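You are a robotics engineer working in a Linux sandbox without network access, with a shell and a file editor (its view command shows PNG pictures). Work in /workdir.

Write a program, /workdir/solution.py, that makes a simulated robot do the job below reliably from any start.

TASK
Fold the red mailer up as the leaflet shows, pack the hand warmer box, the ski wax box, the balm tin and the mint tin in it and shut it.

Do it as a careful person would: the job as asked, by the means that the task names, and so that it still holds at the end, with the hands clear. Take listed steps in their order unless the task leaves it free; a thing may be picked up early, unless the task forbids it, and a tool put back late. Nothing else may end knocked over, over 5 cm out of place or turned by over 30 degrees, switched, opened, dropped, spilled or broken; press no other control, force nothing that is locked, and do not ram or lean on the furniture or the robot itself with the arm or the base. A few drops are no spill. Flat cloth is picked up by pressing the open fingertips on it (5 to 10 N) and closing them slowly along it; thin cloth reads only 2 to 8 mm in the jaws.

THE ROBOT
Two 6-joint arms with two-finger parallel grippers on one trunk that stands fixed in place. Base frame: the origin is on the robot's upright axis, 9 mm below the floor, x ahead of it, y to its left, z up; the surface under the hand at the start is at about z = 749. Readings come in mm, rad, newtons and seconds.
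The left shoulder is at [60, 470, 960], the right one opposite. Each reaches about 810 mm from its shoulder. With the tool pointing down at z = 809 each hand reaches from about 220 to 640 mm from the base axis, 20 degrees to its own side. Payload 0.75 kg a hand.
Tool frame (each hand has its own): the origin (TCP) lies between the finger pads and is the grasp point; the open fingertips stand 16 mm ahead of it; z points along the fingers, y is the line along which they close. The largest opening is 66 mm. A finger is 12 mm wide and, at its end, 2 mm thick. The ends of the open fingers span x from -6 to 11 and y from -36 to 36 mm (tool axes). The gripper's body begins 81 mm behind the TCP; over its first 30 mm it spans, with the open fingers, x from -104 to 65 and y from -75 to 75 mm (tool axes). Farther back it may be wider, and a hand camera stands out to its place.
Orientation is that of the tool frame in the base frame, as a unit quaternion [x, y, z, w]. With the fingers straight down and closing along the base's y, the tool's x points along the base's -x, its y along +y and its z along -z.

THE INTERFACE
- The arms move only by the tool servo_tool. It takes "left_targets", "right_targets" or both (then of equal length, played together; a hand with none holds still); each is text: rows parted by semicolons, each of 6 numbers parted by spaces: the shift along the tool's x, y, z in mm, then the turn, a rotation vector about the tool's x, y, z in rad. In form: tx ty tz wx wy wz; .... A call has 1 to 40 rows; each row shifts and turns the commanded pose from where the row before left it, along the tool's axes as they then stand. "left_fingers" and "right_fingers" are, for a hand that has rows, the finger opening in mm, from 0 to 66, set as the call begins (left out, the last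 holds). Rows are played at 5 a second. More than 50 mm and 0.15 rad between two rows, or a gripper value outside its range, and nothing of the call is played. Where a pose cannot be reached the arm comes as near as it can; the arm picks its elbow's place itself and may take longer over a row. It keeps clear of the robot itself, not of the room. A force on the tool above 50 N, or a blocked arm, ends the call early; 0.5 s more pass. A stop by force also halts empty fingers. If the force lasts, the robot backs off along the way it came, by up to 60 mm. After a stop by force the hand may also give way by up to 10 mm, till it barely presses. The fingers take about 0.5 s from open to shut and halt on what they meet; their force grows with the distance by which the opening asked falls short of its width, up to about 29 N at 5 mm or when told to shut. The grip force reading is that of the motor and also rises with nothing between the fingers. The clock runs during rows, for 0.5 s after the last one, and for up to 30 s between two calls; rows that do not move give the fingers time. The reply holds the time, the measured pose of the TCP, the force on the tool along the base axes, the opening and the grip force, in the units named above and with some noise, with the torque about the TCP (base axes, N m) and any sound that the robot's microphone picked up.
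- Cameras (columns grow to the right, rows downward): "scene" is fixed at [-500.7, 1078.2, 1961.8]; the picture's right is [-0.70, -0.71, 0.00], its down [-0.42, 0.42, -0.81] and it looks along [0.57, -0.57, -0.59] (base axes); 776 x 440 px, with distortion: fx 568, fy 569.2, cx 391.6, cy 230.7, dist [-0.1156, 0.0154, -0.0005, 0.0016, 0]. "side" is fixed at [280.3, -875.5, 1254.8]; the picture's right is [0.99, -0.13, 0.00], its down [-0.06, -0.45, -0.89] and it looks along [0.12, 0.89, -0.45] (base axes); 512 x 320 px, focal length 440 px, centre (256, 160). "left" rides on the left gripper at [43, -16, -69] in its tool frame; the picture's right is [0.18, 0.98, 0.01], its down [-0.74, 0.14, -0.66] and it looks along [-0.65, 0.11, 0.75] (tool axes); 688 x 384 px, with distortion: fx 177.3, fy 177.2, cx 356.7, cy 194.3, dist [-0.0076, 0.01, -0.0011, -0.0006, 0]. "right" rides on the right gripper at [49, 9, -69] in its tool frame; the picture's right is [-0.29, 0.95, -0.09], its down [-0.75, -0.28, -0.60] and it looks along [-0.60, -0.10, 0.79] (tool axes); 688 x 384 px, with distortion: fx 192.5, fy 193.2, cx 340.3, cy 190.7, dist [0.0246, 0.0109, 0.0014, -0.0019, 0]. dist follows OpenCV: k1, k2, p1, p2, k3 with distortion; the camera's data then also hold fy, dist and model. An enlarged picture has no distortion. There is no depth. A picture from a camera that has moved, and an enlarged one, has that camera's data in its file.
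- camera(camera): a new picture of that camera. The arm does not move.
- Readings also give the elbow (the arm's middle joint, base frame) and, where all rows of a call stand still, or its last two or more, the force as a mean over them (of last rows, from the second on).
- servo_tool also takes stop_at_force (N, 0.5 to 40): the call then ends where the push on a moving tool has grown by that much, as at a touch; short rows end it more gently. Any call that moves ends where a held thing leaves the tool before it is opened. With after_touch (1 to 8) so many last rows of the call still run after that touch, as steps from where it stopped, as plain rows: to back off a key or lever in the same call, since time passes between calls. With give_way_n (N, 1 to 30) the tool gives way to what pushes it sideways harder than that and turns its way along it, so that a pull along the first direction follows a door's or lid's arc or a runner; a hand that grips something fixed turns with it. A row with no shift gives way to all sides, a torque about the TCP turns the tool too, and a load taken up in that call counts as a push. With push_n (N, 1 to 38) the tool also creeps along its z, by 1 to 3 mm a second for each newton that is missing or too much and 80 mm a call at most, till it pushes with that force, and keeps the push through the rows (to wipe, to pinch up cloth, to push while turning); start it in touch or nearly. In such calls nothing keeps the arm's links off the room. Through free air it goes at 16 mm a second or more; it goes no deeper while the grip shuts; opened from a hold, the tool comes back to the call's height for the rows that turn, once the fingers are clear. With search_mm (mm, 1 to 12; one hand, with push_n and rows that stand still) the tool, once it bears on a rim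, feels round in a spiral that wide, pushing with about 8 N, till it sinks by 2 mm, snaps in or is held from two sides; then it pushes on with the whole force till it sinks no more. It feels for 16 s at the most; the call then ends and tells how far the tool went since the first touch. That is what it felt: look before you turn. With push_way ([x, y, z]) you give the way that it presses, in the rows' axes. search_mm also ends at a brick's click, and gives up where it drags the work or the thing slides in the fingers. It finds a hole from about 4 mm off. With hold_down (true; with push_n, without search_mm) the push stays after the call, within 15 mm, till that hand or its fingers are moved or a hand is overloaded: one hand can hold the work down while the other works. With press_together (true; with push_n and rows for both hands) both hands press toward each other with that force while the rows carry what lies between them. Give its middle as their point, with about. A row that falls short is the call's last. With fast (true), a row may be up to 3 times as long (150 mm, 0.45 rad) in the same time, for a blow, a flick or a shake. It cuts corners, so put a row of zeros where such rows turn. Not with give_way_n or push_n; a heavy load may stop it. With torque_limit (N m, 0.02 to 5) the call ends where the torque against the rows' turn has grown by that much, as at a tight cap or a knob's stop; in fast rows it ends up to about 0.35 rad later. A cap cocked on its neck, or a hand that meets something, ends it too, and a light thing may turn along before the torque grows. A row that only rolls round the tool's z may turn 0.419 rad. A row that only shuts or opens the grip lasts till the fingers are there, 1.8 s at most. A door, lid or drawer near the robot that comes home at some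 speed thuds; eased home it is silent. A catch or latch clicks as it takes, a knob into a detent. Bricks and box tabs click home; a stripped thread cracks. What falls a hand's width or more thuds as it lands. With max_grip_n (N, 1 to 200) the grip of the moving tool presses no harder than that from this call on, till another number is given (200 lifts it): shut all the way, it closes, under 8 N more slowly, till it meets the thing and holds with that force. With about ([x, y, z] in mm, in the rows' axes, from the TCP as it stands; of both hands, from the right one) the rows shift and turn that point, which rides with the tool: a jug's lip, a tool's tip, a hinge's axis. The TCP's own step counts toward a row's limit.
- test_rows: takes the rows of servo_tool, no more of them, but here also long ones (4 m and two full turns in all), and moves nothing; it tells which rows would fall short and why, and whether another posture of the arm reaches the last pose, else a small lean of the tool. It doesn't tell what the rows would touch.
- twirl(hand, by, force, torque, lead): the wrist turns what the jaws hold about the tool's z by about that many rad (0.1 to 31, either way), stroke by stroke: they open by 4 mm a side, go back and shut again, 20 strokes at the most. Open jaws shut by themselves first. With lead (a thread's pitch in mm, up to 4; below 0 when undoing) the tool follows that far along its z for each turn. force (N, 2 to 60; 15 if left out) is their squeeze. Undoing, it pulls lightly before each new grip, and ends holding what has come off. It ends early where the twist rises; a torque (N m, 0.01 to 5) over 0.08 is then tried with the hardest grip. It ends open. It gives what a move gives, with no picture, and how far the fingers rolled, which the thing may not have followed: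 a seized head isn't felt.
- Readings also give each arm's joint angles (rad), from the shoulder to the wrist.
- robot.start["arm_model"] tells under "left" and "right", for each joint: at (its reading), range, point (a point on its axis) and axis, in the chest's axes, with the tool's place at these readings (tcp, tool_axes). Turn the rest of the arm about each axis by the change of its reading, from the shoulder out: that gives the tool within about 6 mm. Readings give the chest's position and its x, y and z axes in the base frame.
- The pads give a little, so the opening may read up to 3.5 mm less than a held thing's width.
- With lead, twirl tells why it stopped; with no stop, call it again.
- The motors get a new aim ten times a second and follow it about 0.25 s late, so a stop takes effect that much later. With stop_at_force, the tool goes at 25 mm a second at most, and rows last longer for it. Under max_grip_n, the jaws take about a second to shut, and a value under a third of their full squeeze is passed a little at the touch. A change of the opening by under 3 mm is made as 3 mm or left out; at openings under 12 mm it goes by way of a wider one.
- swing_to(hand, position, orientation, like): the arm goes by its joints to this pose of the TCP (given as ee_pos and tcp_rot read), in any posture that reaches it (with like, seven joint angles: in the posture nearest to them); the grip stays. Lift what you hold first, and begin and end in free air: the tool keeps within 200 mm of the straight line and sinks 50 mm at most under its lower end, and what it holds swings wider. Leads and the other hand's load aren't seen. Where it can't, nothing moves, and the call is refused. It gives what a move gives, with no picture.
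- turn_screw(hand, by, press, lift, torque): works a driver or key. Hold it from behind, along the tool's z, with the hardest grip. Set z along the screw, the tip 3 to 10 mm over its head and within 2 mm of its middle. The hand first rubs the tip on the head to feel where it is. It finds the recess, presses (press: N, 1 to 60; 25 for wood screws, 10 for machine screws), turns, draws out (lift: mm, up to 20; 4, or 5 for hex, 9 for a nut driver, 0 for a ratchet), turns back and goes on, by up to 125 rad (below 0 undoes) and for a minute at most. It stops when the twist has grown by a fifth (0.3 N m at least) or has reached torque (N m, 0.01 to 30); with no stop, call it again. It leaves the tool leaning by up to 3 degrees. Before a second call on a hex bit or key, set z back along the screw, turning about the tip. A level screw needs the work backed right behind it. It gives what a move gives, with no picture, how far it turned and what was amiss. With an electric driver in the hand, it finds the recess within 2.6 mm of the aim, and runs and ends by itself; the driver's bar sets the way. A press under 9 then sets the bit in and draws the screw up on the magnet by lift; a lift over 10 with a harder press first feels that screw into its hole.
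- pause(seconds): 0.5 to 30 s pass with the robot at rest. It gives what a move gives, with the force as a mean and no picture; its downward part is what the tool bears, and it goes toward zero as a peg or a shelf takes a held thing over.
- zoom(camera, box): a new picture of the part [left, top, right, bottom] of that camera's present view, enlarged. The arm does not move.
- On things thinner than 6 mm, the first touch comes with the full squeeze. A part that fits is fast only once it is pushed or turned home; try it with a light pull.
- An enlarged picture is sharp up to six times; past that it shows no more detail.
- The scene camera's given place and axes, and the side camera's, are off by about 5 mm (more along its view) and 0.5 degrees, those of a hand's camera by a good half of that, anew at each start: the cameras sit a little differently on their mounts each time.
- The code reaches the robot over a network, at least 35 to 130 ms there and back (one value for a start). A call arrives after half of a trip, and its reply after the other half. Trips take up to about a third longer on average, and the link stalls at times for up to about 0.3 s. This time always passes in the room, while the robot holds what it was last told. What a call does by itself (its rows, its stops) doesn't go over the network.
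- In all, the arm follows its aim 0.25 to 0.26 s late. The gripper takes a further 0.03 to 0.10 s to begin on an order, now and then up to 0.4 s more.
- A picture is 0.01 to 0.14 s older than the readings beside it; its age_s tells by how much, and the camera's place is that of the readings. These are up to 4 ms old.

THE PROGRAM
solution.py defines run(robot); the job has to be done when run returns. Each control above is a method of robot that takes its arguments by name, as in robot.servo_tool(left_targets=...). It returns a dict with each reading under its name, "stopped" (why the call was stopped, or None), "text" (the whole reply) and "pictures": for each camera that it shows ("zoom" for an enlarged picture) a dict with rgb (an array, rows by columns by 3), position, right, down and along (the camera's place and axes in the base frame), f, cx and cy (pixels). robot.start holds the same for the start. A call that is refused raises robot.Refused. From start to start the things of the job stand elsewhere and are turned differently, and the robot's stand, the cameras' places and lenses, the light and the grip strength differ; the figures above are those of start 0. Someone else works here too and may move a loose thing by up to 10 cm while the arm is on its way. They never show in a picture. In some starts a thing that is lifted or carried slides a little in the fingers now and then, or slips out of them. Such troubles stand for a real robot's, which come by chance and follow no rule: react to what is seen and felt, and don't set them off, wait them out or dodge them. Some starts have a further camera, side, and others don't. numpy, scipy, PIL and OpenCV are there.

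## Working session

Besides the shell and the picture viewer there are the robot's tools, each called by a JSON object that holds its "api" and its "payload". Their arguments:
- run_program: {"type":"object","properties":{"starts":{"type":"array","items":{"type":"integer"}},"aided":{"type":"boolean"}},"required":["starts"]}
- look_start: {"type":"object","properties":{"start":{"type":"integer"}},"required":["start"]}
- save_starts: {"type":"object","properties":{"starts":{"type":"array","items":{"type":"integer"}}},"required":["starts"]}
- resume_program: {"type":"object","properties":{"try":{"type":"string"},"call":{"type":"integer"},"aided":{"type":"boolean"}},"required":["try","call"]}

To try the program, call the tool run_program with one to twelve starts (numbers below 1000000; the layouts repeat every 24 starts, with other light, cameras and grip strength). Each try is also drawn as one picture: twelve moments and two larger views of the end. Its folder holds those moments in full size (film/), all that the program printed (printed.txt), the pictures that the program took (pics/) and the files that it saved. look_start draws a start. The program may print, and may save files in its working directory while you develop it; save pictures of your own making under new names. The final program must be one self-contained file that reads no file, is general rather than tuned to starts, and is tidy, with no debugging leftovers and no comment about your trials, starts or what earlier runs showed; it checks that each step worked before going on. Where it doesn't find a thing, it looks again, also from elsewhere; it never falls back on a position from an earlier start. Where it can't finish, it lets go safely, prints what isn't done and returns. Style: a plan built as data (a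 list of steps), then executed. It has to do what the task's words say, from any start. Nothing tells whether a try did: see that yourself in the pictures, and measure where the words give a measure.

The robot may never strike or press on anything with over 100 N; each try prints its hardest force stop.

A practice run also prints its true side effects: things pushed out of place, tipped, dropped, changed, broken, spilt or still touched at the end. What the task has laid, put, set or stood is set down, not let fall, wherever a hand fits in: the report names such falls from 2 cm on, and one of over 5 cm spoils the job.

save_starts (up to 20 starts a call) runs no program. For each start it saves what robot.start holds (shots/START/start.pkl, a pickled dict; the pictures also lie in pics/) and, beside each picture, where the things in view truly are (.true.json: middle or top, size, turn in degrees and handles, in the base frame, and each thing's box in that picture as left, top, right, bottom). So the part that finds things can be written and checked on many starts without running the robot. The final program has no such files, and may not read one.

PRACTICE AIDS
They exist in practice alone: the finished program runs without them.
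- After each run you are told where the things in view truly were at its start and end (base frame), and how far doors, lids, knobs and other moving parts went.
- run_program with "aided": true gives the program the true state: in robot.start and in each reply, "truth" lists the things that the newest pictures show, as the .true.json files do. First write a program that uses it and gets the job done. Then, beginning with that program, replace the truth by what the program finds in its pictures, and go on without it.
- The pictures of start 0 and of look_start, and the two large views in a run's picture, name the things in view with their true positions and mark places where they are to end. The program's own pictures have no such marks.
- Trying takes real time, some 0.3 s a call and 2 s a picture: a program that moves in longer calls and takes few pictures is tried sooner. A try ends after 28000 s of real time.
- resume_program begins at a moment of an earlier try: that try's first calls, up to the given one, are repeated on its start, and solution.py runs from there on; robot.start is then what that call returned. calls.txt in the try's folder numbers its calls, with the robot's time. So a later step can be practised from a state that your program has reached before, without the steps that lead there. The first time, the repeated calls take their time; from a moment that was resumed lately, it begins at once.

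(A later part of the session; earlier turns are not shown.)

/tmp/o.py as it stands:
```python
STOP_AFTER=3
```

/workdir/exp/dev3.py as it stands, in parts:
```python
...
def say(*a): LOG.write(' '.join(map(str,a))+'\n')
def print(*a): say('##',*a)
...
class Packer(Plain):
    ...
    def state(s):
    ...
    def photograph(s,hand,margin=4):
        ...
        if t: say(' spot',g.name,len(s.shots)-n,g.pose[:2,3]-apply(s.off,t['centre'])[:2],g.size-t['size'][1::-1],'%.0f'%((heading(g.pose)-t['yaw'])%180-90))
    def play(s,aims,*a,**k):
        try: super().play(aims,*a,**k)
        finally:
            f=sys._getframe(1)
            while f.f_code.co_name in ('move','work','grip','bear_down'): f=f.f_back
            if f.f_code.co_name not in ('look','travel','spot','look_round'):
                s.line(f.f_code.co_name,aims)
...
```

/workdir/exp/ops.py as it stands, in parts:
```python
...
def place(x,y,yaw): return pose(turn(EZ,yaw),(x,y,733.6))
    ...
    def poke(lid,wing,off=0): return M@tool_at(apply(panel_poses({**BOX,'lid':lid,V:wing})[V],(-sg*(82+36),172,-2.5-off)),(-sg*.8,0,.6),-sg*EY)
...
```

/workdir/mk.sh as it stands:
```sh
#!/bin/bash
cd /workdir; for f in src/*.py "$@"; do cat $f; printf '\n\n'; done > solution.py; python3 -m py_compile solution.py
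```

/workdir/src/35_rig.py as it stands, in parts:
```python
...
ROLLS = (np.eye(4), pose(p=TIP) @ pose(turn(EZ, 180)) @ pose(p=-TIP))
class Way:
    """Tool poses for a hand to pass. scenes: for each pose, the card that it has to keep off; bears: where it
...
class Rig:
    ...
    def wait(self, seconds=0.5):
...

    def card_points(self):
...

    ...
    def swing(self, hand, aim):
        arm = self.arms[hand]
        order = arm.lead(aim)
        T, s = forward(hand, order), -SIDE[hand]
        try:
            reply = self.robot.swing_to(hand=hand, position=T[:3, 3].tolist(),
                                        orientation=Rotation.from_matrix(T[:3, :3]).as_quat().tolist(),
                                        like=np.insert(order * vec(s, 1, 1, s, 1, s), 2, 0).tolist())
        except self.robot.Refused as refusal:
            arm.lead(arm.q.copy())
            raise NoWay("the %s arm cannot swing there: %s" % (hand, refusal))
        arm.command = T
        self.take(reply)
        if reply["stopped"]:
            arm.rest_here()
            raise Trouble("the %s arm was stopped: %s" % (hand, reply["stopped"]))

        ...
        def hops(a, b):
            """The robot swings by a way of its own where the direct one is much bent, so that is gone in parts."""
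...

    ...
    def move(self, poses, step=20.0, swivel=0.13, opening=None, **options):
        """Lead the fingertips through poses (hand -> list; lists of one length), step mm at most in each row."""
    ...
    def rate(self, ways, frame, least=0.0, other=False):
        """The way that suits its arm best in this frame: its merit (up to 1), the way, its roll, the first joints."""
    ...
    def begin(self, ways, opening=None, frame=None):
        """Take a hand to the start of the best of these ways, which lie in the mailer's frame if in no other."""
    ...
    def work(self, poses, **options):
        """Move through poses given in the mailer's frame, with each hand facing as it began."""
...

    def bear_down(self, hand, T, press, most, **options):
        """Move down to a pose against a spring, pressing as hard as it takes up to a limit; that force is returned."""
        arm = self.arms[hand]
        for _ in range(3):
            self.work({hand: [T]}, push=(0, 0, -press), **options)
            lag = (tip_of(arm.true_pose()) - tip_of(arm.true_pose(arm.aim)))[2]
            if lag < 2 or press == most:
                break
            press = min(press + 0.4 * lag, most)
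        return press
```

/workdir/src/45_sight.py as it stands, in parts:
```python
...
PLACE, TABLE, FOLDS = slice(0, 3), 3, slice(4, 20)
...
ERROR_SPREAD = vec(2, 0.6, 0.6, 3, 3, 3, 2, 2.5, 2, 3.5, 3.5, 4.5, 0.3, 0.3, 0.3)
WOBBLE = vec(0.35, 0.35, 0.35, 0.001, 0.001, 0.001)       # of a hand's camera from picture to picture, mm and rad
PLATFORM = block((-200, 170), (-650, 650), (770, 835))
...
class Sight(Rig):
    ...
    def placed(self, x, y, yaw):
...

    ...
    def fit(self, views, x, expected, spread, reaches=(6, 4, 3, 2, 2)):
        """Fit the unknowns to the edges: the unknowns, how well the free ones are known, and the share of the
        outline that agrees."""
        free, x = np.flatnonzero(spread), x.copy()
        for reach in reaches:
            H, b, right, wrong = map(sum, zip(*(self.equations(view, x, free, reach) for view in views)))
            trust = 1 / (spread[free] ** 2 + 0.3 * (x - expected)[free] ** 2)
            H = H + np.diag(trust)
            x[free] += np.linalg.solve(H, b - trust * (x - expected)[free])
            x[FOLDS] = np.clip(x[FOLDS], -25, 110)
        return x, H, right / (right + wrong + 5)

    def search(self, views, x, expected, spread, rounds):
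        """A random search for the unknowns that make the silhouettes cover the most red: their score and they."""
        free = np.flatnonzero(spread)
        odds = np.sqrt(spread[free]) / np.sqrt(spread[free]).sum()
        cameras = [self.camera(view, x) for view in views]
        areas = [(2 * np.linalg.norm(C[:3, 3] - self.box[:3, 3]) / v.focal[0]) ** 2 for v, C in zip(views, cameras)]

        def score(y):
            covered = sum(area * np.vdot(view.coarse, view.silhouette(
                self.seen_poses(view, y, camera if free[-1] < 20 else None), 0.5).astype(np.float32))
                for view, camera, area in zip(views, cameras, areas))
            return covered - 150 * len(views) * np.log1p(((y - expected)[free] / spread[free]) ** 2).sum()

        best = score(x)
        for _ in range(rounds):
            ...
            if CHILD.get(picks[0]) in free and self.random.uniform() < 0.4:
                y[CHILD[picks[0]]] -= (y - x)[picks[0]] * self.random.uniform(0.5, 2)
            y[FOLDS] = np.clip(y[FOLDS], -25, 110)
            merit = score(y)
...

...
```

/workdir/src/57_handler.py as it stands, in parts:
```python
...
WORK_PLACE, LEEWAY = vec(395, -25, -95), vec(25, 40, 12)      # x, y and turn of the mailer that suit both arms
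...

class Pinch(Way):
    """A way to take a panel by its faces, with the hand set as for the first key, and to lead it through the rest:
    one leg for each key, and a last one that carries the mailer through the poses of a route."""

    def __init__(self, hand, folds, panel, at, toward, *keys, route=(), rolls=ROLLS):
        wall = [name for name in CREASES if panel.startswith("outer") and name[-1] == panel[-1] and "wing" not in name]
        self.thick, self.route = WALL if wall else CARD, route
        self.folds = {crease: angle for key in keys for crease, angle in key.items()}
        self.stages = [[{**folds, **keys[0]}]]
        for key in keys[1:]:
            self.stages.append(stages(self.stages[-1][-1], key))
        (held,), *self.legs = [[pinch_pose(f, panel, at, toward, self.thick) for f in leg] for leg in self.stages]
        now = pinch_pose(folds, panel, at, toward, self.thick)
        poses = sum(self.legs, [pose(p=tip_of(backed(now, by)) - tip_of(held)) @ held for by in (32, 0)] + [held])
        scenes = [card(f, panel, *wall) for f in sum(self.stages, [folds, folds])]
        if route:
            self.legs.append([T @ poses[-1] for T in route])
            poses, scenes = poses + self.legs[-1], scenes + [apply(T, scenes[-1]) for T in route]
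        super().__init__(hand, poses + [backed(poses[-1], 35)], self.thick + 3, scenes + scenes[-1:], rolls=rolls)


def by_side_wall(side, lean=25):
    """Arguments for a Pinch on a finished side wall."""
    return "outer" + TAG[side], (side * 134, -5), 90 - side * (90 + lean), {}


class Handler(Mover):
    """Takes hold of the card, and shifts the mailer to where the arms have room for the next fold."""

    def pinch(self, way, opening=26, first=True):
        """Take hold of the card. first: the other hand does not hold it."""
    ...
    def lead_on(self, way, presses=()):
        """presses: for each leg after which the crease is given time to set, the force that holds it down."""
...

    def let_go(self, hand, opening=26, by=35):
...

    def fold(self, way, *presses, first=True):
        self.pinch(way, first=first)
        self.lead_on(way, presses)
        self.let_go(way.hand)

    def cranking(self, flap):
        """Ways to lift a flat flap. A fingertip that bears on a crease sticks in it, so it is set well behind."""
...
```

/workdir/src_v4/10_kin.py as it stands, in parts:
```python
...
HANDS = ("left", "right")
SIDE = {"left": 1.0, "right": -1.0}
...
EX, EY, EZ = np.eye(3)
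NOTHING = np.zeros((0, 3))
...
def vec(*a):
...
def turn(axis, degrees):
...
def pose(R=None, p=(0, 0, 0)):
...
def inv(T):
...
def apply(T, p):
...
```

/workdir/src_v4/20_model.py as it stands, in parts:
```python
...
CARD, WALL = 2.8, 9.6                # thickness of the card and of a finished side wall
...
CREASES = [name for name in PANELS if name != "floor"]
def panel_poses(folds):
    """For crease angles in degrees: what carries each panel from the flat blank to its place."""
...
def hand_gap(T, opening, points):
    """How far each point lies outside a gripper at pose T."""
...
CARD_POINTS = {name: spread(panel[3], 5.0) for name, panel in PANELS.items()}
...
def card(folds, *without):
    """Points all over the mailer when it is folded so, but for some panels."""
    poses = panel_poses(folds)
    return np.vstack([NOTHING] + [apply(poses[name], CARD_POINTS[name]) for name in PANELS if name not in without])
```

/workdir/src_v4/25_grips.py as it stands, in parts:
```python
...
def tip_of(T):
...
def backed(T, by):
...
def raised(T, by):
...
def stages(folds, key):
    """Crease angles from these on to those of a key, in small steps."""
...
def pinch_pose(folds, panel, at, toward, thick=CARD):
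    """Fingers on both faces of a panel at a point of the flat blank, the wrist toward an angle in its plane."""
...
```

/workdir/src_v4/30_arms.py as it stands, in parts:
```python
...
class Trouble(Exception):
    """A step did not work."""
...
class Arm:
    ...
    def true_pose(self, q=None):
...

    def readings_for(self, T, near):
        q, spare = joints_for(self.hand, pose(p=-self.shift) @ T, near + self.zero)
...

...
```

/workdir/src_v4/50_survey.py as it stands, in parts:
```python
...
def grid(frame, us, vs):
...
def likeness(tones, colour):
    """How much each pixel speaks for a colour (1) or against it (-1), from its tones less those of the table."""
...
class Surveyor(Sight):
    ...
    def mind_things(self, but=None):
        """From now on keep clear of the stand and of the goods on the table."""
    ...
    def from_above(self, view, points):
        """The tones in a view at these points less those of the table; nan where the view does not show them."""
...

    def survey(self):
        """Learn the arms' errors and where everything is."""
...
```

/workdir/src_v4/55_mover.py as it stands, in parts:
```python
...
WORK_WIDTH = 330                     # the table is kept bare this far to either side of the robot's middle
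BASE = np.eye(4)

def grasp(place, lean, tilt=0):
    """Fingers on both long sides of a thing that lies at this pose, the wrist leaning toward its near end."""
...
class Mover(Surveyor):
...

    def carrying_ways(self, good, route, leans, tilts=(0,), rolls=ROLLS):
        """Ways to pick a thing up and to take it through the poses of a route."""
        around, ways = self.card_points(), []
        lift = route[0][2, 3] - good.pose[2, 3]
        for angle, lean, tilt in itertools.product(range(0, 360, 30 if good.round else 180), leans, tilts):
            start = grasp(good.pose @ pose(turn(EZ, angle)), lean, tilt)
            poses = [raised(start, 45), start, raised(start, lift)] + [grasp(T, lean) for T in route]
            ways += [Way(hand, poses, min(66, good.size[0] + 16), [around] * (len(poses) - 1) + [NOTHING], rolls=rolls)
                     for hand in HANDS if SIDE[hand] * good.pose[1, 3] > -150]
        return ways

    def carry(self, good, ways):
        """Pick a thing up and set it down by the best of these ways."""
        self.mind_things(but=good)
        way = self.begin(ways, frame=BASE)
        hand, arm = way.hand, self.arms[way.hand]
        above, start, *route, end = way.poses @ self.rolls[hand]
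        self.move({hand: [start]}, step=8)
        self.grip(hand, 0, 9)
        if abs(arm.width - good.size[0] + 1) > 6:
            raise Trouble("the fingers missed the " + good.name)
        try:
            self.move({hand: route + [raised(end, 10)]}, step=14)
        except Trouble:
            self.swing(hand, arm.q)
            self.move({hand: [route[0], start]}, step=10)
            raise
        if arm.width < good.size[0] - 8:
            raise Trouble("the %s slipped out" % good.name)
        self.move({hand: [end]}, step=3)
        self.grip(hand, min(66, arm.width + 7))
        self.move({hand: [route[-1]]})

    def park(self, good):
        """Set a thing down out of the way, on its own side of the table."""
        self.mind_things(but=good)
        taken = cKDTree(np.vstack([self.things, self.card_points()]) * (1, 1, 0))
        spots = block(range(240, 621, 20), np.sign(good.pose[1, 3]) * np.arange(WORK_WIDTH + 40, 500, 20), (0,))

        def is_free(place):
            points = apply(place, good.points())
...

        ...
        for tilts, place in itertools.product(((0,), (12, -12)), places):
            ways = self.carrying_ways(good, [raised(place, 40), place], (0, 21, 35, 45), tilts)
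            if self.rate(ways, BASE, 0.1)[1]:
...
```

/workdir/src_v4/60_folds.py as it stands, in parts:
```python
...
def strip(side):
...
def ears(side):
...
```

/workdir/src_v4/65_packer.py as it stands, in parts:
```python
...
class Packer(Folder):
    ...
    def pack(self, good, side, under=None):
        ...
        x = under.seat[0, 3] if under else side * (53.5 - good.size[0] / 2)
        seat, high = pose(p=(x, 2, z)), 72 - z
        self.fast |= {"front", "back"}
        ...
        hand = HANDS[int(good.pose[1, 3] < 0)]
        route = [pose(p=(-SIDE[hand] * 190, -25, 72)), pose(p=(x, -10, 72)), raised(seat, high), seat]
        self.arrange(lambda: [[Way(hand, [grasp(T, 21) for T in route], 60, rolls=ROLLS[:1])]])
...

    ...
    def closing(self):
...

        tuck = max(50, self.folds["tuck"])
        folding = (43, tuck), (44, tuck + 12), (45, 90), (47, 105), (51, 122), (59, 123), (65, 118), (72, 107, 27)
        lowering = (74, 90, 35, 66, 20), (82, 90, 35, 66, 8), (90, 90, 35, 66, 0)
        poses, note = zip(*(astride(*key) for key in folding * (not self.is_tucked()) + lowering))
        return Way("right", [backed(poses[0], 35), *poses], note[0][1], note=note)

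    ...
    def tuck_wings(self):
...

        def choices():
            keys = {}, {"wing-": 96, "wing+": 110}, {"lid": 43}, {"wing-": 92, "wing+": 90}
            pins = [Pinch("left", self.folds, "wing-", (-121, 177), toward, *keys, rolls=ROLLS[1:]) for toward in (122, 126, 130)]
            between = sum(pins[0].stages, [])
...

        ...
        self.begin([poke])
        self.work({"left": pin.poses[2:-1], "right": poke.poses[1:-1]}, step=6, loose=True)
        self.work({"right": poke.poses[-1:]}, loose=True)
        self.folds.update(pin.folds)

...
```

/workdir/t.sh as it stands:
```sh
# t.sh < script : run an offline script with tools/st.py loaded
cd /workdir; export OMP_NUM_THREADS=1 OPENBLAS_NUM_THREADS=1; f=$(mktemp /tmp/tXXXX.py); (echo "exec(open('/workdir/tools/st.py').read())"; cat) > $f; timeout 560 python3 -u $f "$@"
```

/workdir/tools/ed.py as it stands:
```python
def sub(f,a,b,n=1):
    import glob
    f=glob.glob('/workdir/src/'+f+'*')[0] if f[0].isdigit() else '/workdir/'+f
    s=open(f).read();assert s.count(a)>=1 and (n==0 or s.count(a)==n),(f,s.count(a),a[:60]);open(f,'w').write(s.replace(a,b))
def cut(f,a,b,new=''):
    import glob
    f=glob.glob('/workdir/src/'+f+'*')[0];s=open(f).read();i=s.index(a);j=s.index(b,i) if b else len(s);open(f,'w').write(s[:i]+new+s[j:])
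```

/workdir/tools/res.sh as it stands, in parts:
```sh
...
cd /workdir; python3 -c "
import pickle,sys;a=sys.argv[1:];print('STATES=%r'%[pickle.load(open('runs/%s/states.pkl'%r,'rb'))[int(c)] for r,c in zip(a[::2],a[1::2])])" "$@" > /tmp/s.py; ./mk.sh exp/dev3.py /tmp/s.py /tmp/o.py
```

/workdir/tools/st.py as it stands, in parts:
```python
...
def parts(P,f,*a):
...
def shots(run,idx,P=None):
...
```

```bash
cd /workdir && python3 - <<'E'
import sys;sys.path.insert(0,'tools')
from ed import *
cut('57',"class Pinch(Way):","def by_side_wall",'''class Pinch(Way):
    """A way to take a panel by its faces, with the hand set as for the first key, and to lead it through the rest:
    one leg for each key, and a last one that carries the mailer through the poses of a route. The fingertips come
    and go along the panel as it stands by itself."""

    def __init__(self, hand, folds, panel, at, toward, *keys, route=(), rolls=ROLLS):
        def grip(angles):
            return pinch_pose(angles, panel, at, toward, self.thick)

        def along(angles, T):
            return [pose(p=tip_of(backed(grip(angles), by)) - tip_of(T)) @ T for by in (0, 35)]

        wall = [name for name in CREASES if panel.startswith("outer") and name[-1] == panel[-1] and "wing" not in name]
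        self.thick, self.route = WALL if wall else CARD, route
        self.stages = [[{**folds, **keys[0]}]]
        self.folds = {crease: max(folds[crease], 0.6 * angle - 5) for crease, angle in keys[0].items()}
        for key in keys[1:]:
            self.stages.append(stages(self.stages[-1][-1], key))
            self.folds.update(key)
        (held,), *self.legs = [list(map(grip, leg)) for leg in self.stages]
        poses, after = sum(self.legs, along(folds, held)[::-1] + [held]), {**folds, **self.folds}
        scenes = [card(angles, panel, *wall) for angles in sum(self.stages, [folds, folds])]
        end, last = route[-1] if route else np.eye(4), poses[-1]
        self.legs += [[T @ last for T in route]] * bool(route)
        poses += [T @ last for T in route] + [end @ T for T in along(after, last)]
        scenes += [apply(T, scenes[-1]) for T in route] + [apply(end, card(after, panel, *wall))] * 2
        super().__init__(hand, poses, self.thick + 3, scenes, rolls=rolls)


''')
sub('57',"""        self.lead_on(way, presses)
        self.let_go(way.hand)
""","""        self.lead_on(way, presses)
        self.grip(way.hand, 26)
        self.work({way.hand: way.poses[-2:]}, step=10)
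""")
sub('30',"    def readings_for(",'''    def lag(self):
        """How far the fingertips are from their aim."""
        return tip_of(self.true_pose()) - tip_of(self.true_pose(self.aim))

    def readings_for(''')
sub('35',"""        arm = self.arms[hand]
        for _ in range(3):
            self.work({hand: [T]}, push=(0, 0, -press), **options)
            lag = (tip_of(arm.true_pose()) - tip_of(arm.true_pose(arm.aim)))[2]
""","""        for _ in range(3):
            self.work({hand: [T]}, push=(0, 0, -press), **options)
            lag = self.arms[hand].lag()[2]
""")
sub('50',"    def survey(self):",'''    def misplacement(self, hand, good, place):
        """How far a thing right under a hand's camera is from where it should be."""
        self.wait()
        near = np.arange(-70, 71)
        tones = self.from_above(self.photograph(hand), grid(raised(place, good.height), near, near))
        own = np.nan_to_num(np.maximum(likeness(tones, good.colour), likeness(tones, "white")))
        shape = np.linalg.norm(np.dstack(np.mgrid[-50:51, -50:51]) / good.size, 2 if good.round else np.inf, -1) < 0.5
        score = cv2.matchTemplate(cv2.GaussianBlur(own, (0, 0), 2).astype(np.float32), np.float32(shape), cv2.TM_CCORR)
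        if score.max() < 0.15 * shape.sum():
            raise Trouble("the %s is not under the hand" % good.name)
        return place[:3, :2] @ (vec(*np.unravel_index(score.argmax(), score.shape)) - 20)

    def survey(self):''')
cut('55',"    def carrying_ways","    def park",'''    def carrying_ways(self, good, route, leans, tilts=(0,), rolls=ROLLS):
        """Ways to pick a thing up and to take it through the poses of a route."""
        around, ways = self.card_points(), []
        for angle, lean, tilt in itertools.product(range(0, 360, 30 if good.round else 180), leans, tilts):
            start = grasp(good.pose @ pose(turn(EZ, angle)), lean, tilt)
            poses = [raised(start, 45), start, raised(start, LIFT)] + [grasp(T, lean) for T in route]
            ways += [Way(hand, poses, min(66, good.size[0] + 16), [around] * (len(poses) - 1) + [NOTHING], rolls=rolls,
                         note=route) for hand in HANDS if SIDE[hand] * good.pose[1, 3] > -150]
        return ways

    def carry(self, good, ways):
        """Pick a thing up and set it down by the best of these ways, allowing for how it sits in the fingers."""
        def is_held():
            return abs(arm.width - good.size[0] + 1) < 7

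        self.mind_things(but=good)
        way = self.begin(ways, frame=BASE)
        hand, arm = way.hand, self.arms[way.hand]
        above, start, *route = way.poses @ self.rolls[hand]
        if np.linalg.norm(self.misplacement(hand, good, good.pose)) > 7:
            raise Trouble("the %s has been moved" % good.name)
        self.move({hand: [start]}, step=8)
        self.grip(hand, 0, 9)
        if not is_held():
            raise Trouble("the fingers missed the " + good.name)
        try:
            self.move({hand: route[:2]}, step=14)
            *route, end = pose(p=-self.misplacement(hand, good, way.note[0])) @ route[1:]
            self.move({hand: route + [raised(end, 10)]}, step=14)
            self.move({hand: [end]}, step=3)
            if arm.lag()[2] > 7 or not is_held():
                raise Trouble("the %s has not got to its place" % good.name)
        except Trouble:
            self.swing(hand, arm.q)
            if is_held():
                T, height = arm.true_pose(), max(T[2, 3] for T in route)
                self.move({hand: [raised(T, height - T[2, 3]), raised(start, height - start[2, 3]), start]}, step=10)
            raise
        self.grip(hand, min(66, arm.width + 7))
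        self.move({hand: [route[-1]]})

''')
sub('55',"BASE = np.eye(4)","LIFT = 35                            # height at which things are carried over the table\nBASE = np.eye(4)")
sub('55',"[raised(place, 40), place]","[raised(place, LIFT), place]")
sub('65',"route = [pose(p=(-SIDE[hand] * 190, -25, 72)), pose(p=(x, -10, 72)), raised(seat, high), seat]",
"""route = [pose(p=(-SIDE[hand] * 215, -25, LIFT)), pose(p=(-SIDE[hand] * 160, -25, 72)), pose(p=(x, -10, 72)),
                 raised(seat, 72 - z), seat]""")
sub('65',"seat, high = pose(p=(x, 2, z)), 72 - z","seat = pose(p=(x, 1, z))")
sub('65',"""        folding = (43, tuck), (44, tuck + 12), (45, 90), (47, 105), (51, 122), (59, 123), (65, 118), (72, 107, 27)
        lowering = (74, 90, 35, 66, 20), (82, 90, 35, 66, 8), (90, 90, 35, 66, 0)
""","""        folding = ((43, tuck), (44, tuck + 12), (45, 90), (47, 105), (51, 122), (59, 123), (65, 118), (72, 107, 27),
                   (73, 90, 35, 40, 14))
        lowering = (78, 90, 35, 60, 2), (84, 90, 35, 60, 0), (90, 90, 35, 60, 0)
""")
sub('65',"""            keys = {}, {"wing-": 96, "wing+": 110}, {"lid": 43}, {"wing-": 92, "wing+": 90}
""","""            keys = ({}, {"wing-": 85, "wing+": self.folds["wing+"] + 6}, {"wing-": 100, "wing+": 78},
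                    {"wing-": 96, "wing+": 108}, {"lid": 43}, {"wing-": 92, "wing+": 90})
""")
sub('65',"""        self.work({"right": poke.poses[-1:]}, loose=True)
""","""        if self.arms["left"].lag()[2] > 10:
            self.work({"left": pin.poses[-3:1:-1], "right": poke.poses[-2:0:-1]}, step=6, loose=True)
            raise Trouble("the lid's wings have not gone in")
        self.work({"right": poke.poses[-1:]}, loose=True)
""")
sub('65','pin.poses[2:-1], "right": poke.poses[1:-1]','pin.poses[2:-2], "right": poke.poses[1:-1]')
sub('45',"x[FOLDS] = np.clip(x[FOLDS], -25, 110)","x[FOLDS] = np.clip(x[FOLDS], -25, FOLD_LIMITS)")
sub('45',"y[FOLDS] = np.clip(y[FOLDS], -25, 110)","y[FOLDS] = np.clip(y[FOLDS], -25, FOLD_LIMITS)")
sub('45',"WOBBLE =",'FOLD_LIMITS = [92 if crease == "lid" else 110 for crease in CREASES]\nWOBBLE =')
sub('exp/dev3.py',"    def play(s,",'''    def misplacement(s,h,g,place):
        r=None
        try: r=super().misplacement(h,g,place);return r
        finally:
            t=s.titems.get(g.name);say(' mis v%d'%(len(s.shots)-1),g.name,r is not None and r@place[:3,:2],t and apply(inv(place)@s.off,t['centre']),t and t.get('tilt'));s.shots[-1]['mis']=(g.name,g.size,place)
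    def play(s,''')
E
grep -n "poses\[" src/5*.py src/6*.py | grep -v "close\.\|HOLDING" | cut -c1-140; cat f2.sh; cat tools/fake.py | head -70
```

```text
src/57_handler.py:43:        end, last = route[-1] if route else np.eye(4), poses[-1]
src/57_handler.py:65:        self.work({way.hand: way.poses[1:2]}, step=8)
src/57_handler.py:66:        self.work({way.hand: [way.poses[2]] * 3}, opening=0, max_grip_n=200 if way.thick == CARD else 20)
src/57_handler.py:87:        self.work({way.hand: way.poses[-2:]}, step=10)
src/57_handler.py:115:            self.work({hand: [stance(CRANK, 66, 10), way.poses[-1]]})
src/60_folds.py:76:            self.work({hand: poses[:-3]}, step=10)
src/60_folds.py:78:            self.work({hand: poses[-3:]}, step=10)
src/60_folds.py:125:            self.work({hold.hand: hold.poses[2:3]}, push=(0, 0, -3))
src/65_packer.py:80:        return Way("right", [backed(poses[0], 35), *poses], note[0][1], note=note)
src/65_packer.py:103:        self.work({"left": pin.poses[2:-2], "right": poke.poses[1:-1]}, step=6, loose=True)
src/65_packer.py:105:            self.work({"left": pin.poses[-3:1:-1], "right": poke.poses[-2:0:-1]}, step=6, loose=True)
src/65_packer.py:107:        self.work({"right": poke.poses[-1:]}, loose=True)
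cd /workdir; export OMP_NUM_THREADS=1 OPENBLAS_NUM_THREADS=1; (timeout 550 python3 -u tools/fake.py $1 > /tmp/a.txt 2>&1 &  timeout 550 python3 -u tools/fake.py $2 > /tmp/b.txt 2>&1; wait); for f in a b; do tail -n 60 /tmp/$f.txt | grep -v '\^\^' | cut -c1-220 | tr '\n' ';' ; echo; done
"""Kinematic stand-in for the robot: runs the plan on recorded maps. usage: fake.py START"""
exec(open('/workdir/tools/load.py').read())
import traceback
class Fake:
    class Refused(Exception): pass
    def __init__(s,p): s.q={h:p.arms[h].q for h in HANDS};s.w={h:66. for h in HANDS};s.t=0
    def reply(s,**k):
        r=dict(stopped=None,text='click')
        for h in HANDS:
            g=-SIDE[h];r[h+'_joint angles']=np.insert(s.q[h]*[g,1,1,g,1,g],2,0);r[h+'_gripper_width']=s.w[h];r[h+'_force']=[0,0,0]
        return r
    pause=reply
    def swing_to(s,hand,position,orientation,like):
        s.q[hand]=read_joints(hand,{hand+'_joint angles':like});s.t+=3;return s.reply()
    def servo_tool(s,**k):
        for h in HANDS:
            if h+'_targets' in k:
                s.q[h]=P.arms[h].aim;s.t+=.5+.2*k[h+'_targets'].count(';');s.w[h]=k.get(h+'_fingers',s.w[h])
                if k.get('max_grip_n')==11: s.w[h]=60
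                if k.get(h+'_fingers')==0:
                    f=sys._getframe()
                    while f:
                        n=f.f_code.co_name;L=f.f_locals
                        if n=='travel': break
                        w={'carry':lambda:L['good'].size[0]-1,'pinch':lambda:L['way'].thick-.8,'clamp':lambda:8.5,'crease_strip':lambda:2,'shift':lambda:8.5,'seat_tab':lambda:8.5}.get(n)
                        if w: s.w[h]=w();break
                        f=f.f_back
        return s.reply()
def setup(n):
    global P
    rec=sorted(glob.glob(f'/workdir/runs/05[5-9]_start{n}')+glob.glob(f'/workdir/runs/0[6-9]?_start{n}'));T=truth(n)
    if rec: P,V=load(rec[0],upto=30);V=V[:22:2]+V[22:30];P.find_goods(V);P.map_table(V)
    else:
        P,V=load('/workdir/runs/055_start17',upto=30);m=T['red mailer'];P.box=P.placed(*m['centre'][:2],m['yaw']);P.edge=P.placed(min(240,*[T[g.name]['centre'][0]-50 for g in P.goods]),0,0);P.unsure=cKDTree([(0,0,0)])
        l=T.get('leaflet',dict(centre=(680,330),yaw=-90));foot=P.placed(*l['centre'][:2],l['yaw']+90)@pose(p=(-72,-228,0));board=block((0,),range(-10,471,16),range(0,300,18));P.stand=apply(foot,np.vstack([board+0.5*board[:,2:]*EX,block(range(0,220,10),(-10,),(3,))]))
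    for g in P.goods: t=T[g.name];g.pose=P.placed(*t['centre'][:2],t['yaw']+90);g.size=vec(*t['size'][1::-1])
    P.mind_things();P.robot=Fake(P)
    def look(h,*a): P.withdraw(OTHER[h]);P.withdraw(h)
    P.look=look;P.spot=lambda g:look('left');P.glance=lambda *a:None
    sh=P.shift;P.shift=lambda goal:(print('   shift',goal[:2,3].round(),round(heading(goal))),sh(goal))
    ar=P.arrange
    cr=P.crank;P.crank=lambda w:(print('   crank',w.note[0],w.hand),cr(w))
    fo=P.fold
    def fold(w,*a,**k):
        if w.route: print(' leg',w.hand[0],list(w.folds),round(heading(P.box@w.route[-1])),end='')
        f=dict(P.folds);fo(w,*a,**k)
        if w.route: P.folds.update({c:max(f[c],0.65*a-10) for c,a in w.folds.items()})
    P.fold=fold
    def arrange(parts):
        try: r=ar(parts)
        except NoWay: print([why(w,P.box) for w in parts()]);raise
        m=[10*P.rate(w,P.box,-1)[0] for w in parts()];print('%s'%np.round(m),[why(w,P.box) for w in parts()] if min(m)<2 else '',end=' ');return r
    P.arrange=arrange
    return P
def why(ways,box):
    o=[]
    for w in ways:
        arm=P.arms[w.hand]
        for i,roll in enumerate(w.rolls):
            room,q=max(arm.postures(box@w.dense@roll),key=lambda a:a[0]);path=arm.follow(box@w.poses@roll,q)[0]
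            c=[P.clearance(w.hand,at,w.opening,np.vstack([apply(box,sc),P.things]),False,False) for at,sc in zip(path,w.scenes)]
            o+=['%s%d room %.0f gap %.0f@%d'%(w.hand[0],i,room,min(c),np.argmin(c))]
    return ', '.join(o)
def step(name,*a):
    t=time.time()
    try: getattr(P,name)(*a);print(name,[getattr(x,'name',x) for x in a],'ok t=%d cpu=%d'%(P.robot.t,time.time()-t))
    except Trouble as e: print(name,'FAIL',e,[(f.name,f.lineno) for f in traceback.extract_tb(e.__traceback__)][1:]);sys.exit()
if __name__=='__main__':
    setup(int(sys.argv[1]))
    step('clear_table');print([g.pose[:2,3].round() for g in P.goods])
```

```bash
cd /workdir && python3 - <<'E'
import sys;sys.path.insert(0,'tools')
from ed import *
sub('tools/fake.py',"P.glance=lambda *a:None","P.glance=lambda *a:None;P.misplacement=lambda *a:np.zeros(3)")
sub('tools/fake.py',"        if w.route: P.folds.update({c:max(f[c],0.65*a-10) for c,a in w.folds.items()})\n","")
E
tail -n 12 tools/fake.py | cut -c1-200; ./f2.sh 16 17
```

```text
    while not P.flattened:
        step('raise_front')
        if P.folds['front']==60: P.folds['front']=47
    P.folds['front']=86
    if len(sys.argv)>2: sys.exit()
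    while P.folds['back']<70: step('raise_back');P.folds['back']={60:47,78:73}.get(P.folds['back'],0)
    for sd in (-1,1): step('fold_ears',sd)
    for sd in (1,1,-1,-1): step('roll_side',sd)
    G=P.goods
    for a in ((G[0],-1),(G[1],1),(G[2],-1,G[0]),(G[3],1,G[1])):
        while a[0].seat is None: step('pack',*a)
    step('fold_flaps');P.folds['tuck']=56;step('shut')
clear_table [] ok t=51 cpu=1;[array([335., 385.]), array([ 400., -410.]), array([ 500., -410.]), array([460., 410.])];   crank front ear+ right;raise_front [] ok t=70 cpu=0;   shift [435. -51.] -74; leg r ['front ear+'] -74[9.]  raise_front [] ok t=109 cpu=1;   shift [ 413. -148.] -91; leg r ['front'] -91[5.]  raise_front [] ok t=146 cpu=2;   crank back ear+ right;raise_back [] ok t=161 cpu=0;   shift [368. -71.] -108; leg r ['front'] -108[8.]  raise_back [] ok t=194 cpu=1;   shift [396. -24.] -94; leg r ['front'] -94[6.]  raise_back [] ok t=235 cpu=8;   shift [384. -13.] -87; leg r ['front'] -87[ 8. 10.]  fold_ears [-1] ok t=292 cpu=5;[10. 10.]  fold_ears [1] ok t=328 cpu=0;   shift [404. -26.] -81; leg r ['front'] -81[ 6. 10.]  roll_side [1] ok t=379 cpu=3;[10.  9.]  roll_side [1] ok t=432 cpu=0;   shift [393. -27.] -101; leg r ['front'] -101[ 5. 10.]  roll_side [-1] ok t=489 cpu=2;[ 6. 10.]  roll_side [-1] ok t=541 cpu=0;[9.]  pack ['hand warmer box', -1] ok t=570 cpu=0;[7.]  pack ['ski wax box', 1] ok t=596 cpu=0;[7.]  pack ['balm tin', -1, 'hand warmer box'] ok t=622 cpu=0;[6.]  pack ['mint tin', 1, 'ski wax box'] ok t=655 cpu=0;[ 9.  6. 10.]  fold_flaps [] ok t=726 cpu=1;   shift [461. -56.] -106; leg r [] -106[ 9. 10. 10.  7.]  shut [] ok t=826 cpu=10;
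clear_table [] ok t=52 cpu=1;[array([ 360., -410.]), array([400., 410.]), array([300., 410.]), array([ 459., -424.])];   crank front ear- right;raise_front [] ok t=74 cpu=0;   shift [400. -36.] -114; leg r ['front ear-'] 129 leg r ['front ear-'] 155 leg r ['front ear-'] 68 leg r ['front ear-'] 7   crank tuck right; leg l ['tuck'] -31   crank front ear+ right; leg r ['front ear+'] -87 leg r ['front ear+'] -114[7.]  raise_front [] ok t=247 cpu=21;   shift [ 412. -131.] -93; leg l ['front'] -93[5.]  raise_front [] ok t=287 cpu=3;   crank back ear+ right;raise_back [] ok t=302 cpu=0;   shift [388. -74.] -110; leg r ['front'] -110[7.]  raise_back [] ok t=335 cpu=1;   shift [394. -27.] -95; leg r ['front'] -95[6.]  raise_back [] ok t=372 cpu=10;[10. 10.]  fold_ears [-1] ok t=411 cpu=0;[10. 10.]  fold_ears [1] ok t=444 cpu=0;   shift [409. -21.] -78; leg r ['front'] -78[ 6. 10.]  roll_side [1] ok t=495 cpu=3;['r0 room -40 gap -15@8, r1 room 20 gap -6@12', 'l0 room 30 gap 7@5, l1 room 29 gap -5@1'];roll_side FAIL the mailer has no place where the arms have room [('roll_side', 175), ('roll_strip', 127), ('arrange', 49), ('arrange', 210)];
```

```bash
cd /workdir && ./t.sh <<'E'
P=state('068_start5',200);P.box=P.placed(*WORK_PLACE)
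def show(name,f,*a):
    base=dict(P.folds);print(name)
    for ways in parts(P,f,*a):
        m,way,roll,q=P.rate(ways,P.box,-3);o=[]
        for extra in ({},{'tuck':26},{'wing+':26},{'wing-':26}):
            F=[{**base,'back':90} if 'roll' in name else base]*len(way.poses)
            if hasattr(way,'stages'): F=sum(way.stages,[base,base]);F+=F[-1:]*9
            pn=list(extra) or ['tuck','wing+','wing-','lid']
            g=[min(hand_gap(T@roll,way.opening,apply(panel_poses({**f_,**extra})[n],CARD_POINTS[n])).min()-1.4 for n in pn) for T,f_ in zip(way.poses,F)]
            o.append('%s %.0f@%d'%(''.join(extra),min(g),np.argmin(g)))
        print('   ',way.hand,'%.1f'%m,', '.join(o))
P.folds=dict.fromkeys(CREASES,0.);P.folds.update({'front':87,'back ear+':24})
show('lift back',P.raise_back);P.folds.update({'back':50,'back ear+':10});show('back',P.raise_back)
P.folds.update({'back':76,'back ear+':5});show('ears',P.fold_ears,-1)
P.folds.update(dict.fromkeys(ears(1)+ears(-1),82));show('crease',P.crease_strip,1)
P.folds.update(zip(strip(1),(30,57,2)));show('roll+',P.roll_strip,1)
P.fast={*strip(1),*ears(1)};P.folds.update(dict.fromkeys([*P.fast,'front','back'],90));show('crease-',P.crease_strip,-1)
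P.folds.update(zip(strip(-1),(30,57,2)));show('roll-',P.roll_strip,-1)
P.fast|={*strip(-1),*ears(-1)};P.folds.update(dict.fromkeys(P.fast,90));P.spot=lambda g:None
show('pack',P.pack,P.goods[0],-1);P.goods[0].seat=pose(p=(-28,1,3));show('pack2',P.pack,P.goods[2],-1,P.goods[0])
E
```

```text
lift back
    right -0.9  10@14, tuck 19@1, wing+ 9@1, wing- 115@3
back
    right 0.6  10@6, tuck 37@2, wing+ 11@2, wing- 169@2
ears
    left 1.0  -14@12, tuck 18@12, wing+ 124@12, wing- -12@12
    right 1.0  45@3, tuck 61@3, wing+ 34@3, wing- 102@3
crease
    right -0.0  37@11, tuck 54@6, wing+ 28@11, wing- 106@7
    left 1.0  33@4, tuck 24@6, wing+ 88@4, wing- 15@4
roll+
    right 1.0  6@12, tuck -6@12, wing+ -1@8, wing- 78@12
    left 0.9  7@4, tuck 15@1, wing+ 93@3, wing- 3@5
crease-
    left 0.2  7@10, tuck -4@10, wing+ 98@11, wing- 2@11
    right 1.0  2@4, tuck 2@4, wing+ -5@4, wing- 85@1
roll-
    left 0.9  6@12, tuck -6@12, wing+ 78@12, wing- -1@8
    right 1.0  6@1, tuck -6@1, wing+ 34@1, wing- 95@0
pack
    right 0.8  9@4, tuck -6@3, wing+ 44@1, wing- 20@4
pack2
    left 1.0  7@4, tuck -6@3, wing+ 52@3, wing- 19@4
```

```bash
cd /workdir && python3 - <<'E'
import sys;sys.path.insert(0,'tools')
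from ed import *
sub('20','''    """Points all over the mailer when it is folded so, but for some panels."""
    poses = panel_poses(folds)
''','''    """Points all over the mailer when it is folded so, but for some panels. An upright lid gives way, so a slight
    bend of its flaps hardly counts."""
    eased = {flap: folds[flap] / 3 for flap in ("tuck", "wing+", "wing-") if folds[flap] < 35 < folds["back"]}
    poses = panel_poses({**folds, **eased})
''')
E
./f2.sh 21 17 && ./mk.sh exp/dev3.py /tmp/o.py
```

```text
clear_table [] ok t=38 cpu=0;[array([ 374., -428.]), array([540., 410.]), array([440., 410.]), array([ 511., -485.])];   crank front ear- right;raise_front [] ok t=56 cpu=0;   shift [413. -15.] -110;   crank back ear+ right; leg l ['back ear+'] 147 leg r ['back ear+'] -110[8.]  raise_front [] ok t=129 cpu=6;   shift [398. -85.] -133; leg r ['back ear+'] -133[8.]  raise_front [] ok t=165 cpu=2;   shift [397. -51.] -112; leg r ['front'] -112[7.]  raise_back [] ok t=196 cpu=1;   shift [394. -27.] -96; leg r ['front'] -96[6.]  raise_back [] ok t=239 cpu=9;[10. 10.]  fold_ears [-1] ok t=278 cpu=0;[10. 10.]  fold_ears [1] ok t=312 cpu=0;   shift [399. -12.] -78; leg r ['front'] -78[ 6. 10.]  roll_side [1] ok t=362 cpu=3;[10.  9.]  roll_side [1] ok t=416 cpu=0;   shift [398. -28.] -99; leg l ['front'] -99[ 5. 10.]  roll_side [-1] ok t=470 cpu=4;[10. 10.]  roll_side [-1] ok t=516 cpu=0;[8.]  pack ['hand warmer box', -1] ok t=541 cpu=0;   shift [391.   2.] -99; leg l [] -99[8.]  pack ['ski wax box', 1] ok t=580 cpu=0;[10.]  pack ['balm tin', -1, 'hand warmer box'] ok t=608 cpu=0;[7.]  pack ['mint tin', 1, 'ski wax box'] ok t=634 cpu=0;[ 9.  7. 10.]  fold_flaps [] ok t=701 cpu=0;   shift [453. -49.] -108; leg r [] -108[ 8. 10. 10.  8.]  shut [] ok t=795 cpu=6;
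clear_table [] ok t=52 cpu=1;[array([ 360., -410.]), array([400., 410.]), array([300., 410.]), array([ 459., -424.])];   crank front ear- right;raise_front [] ok t=74 cpu=0;   shift [400. -36.] -114; leg r ['front ear-'] 129 leg r ['front ear-'] 155 leg r ['front ear-'] 68 leg r ['front ear-'] 7   crank tuck right; leg l ['tuck'] -31   crank front ear+ right; leg r ['front ear+'] -87 leg r ['front ear+'] -114[7.]  raise_front [] ok t=247 cpu=22;   shift [ 412. -131.] -93; leg l ['front'] -93[5.]  raise_front [] ok t=287 cpu=3;   crank back ear+ right;raise_back [] ok t=302 cpu=0;   shift [388. -74.] -110; leg r ['front'] -110[7.]  raise_back [] ok t=335 cpu=1;   shift [394. -27.] -95; leg r ['front'] -95[6.]  raise_back [] ok t=372 cpu=10;[10. 10.]  fold_ears [-1] ok t=411 cpu=0;[10. 10.]  fold_ears [1] ok t=444 cpu=0;   shift [409. -21.] -78; leg r ['front'] -78[ 6. 10.]  roll_side [1] ok t=495 cpu=3;[7. 9.]  roll_side [1] ok t=548 cpu=0;   shift [397. -23.] -100; leg r ['front'] -100[ 5. 10.]  roll_side [-1] ok t=605 cpu=4;[ 7. 10.]  roll_side [-1] ok t=657 cpu=0;[7.]  pack ['hand warmer box', -1] ok t=687 cpu=0;[5.]  pack ['ski wax box', 1] ok t=719 cpu=0;[9.]  pack ['balm tin', -1, 'hand warmer box'] ok t=747 cpu=0;[10.]  pack ['mint tin', 1, 'ski wax box'] ok t=774 cpu=0;[ 9.  6. 10.]  fold_flaps [] ok t=841 cpu=0;   shift [461. -33.] -107; leg r [] -107[ 8. 10. 10.  9.]  shut [] ok t=934 cpu=6;
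```

```bash
cd /workdir
./mk.sh exp/dev3.py /tmp/o.py && tail -c 100 solution.py
```

```text
robot.start),open('shots.pkl','wb'));pickle.dump(P.states,open('states.pkl','wb'))


STOP_AFTER=3
```

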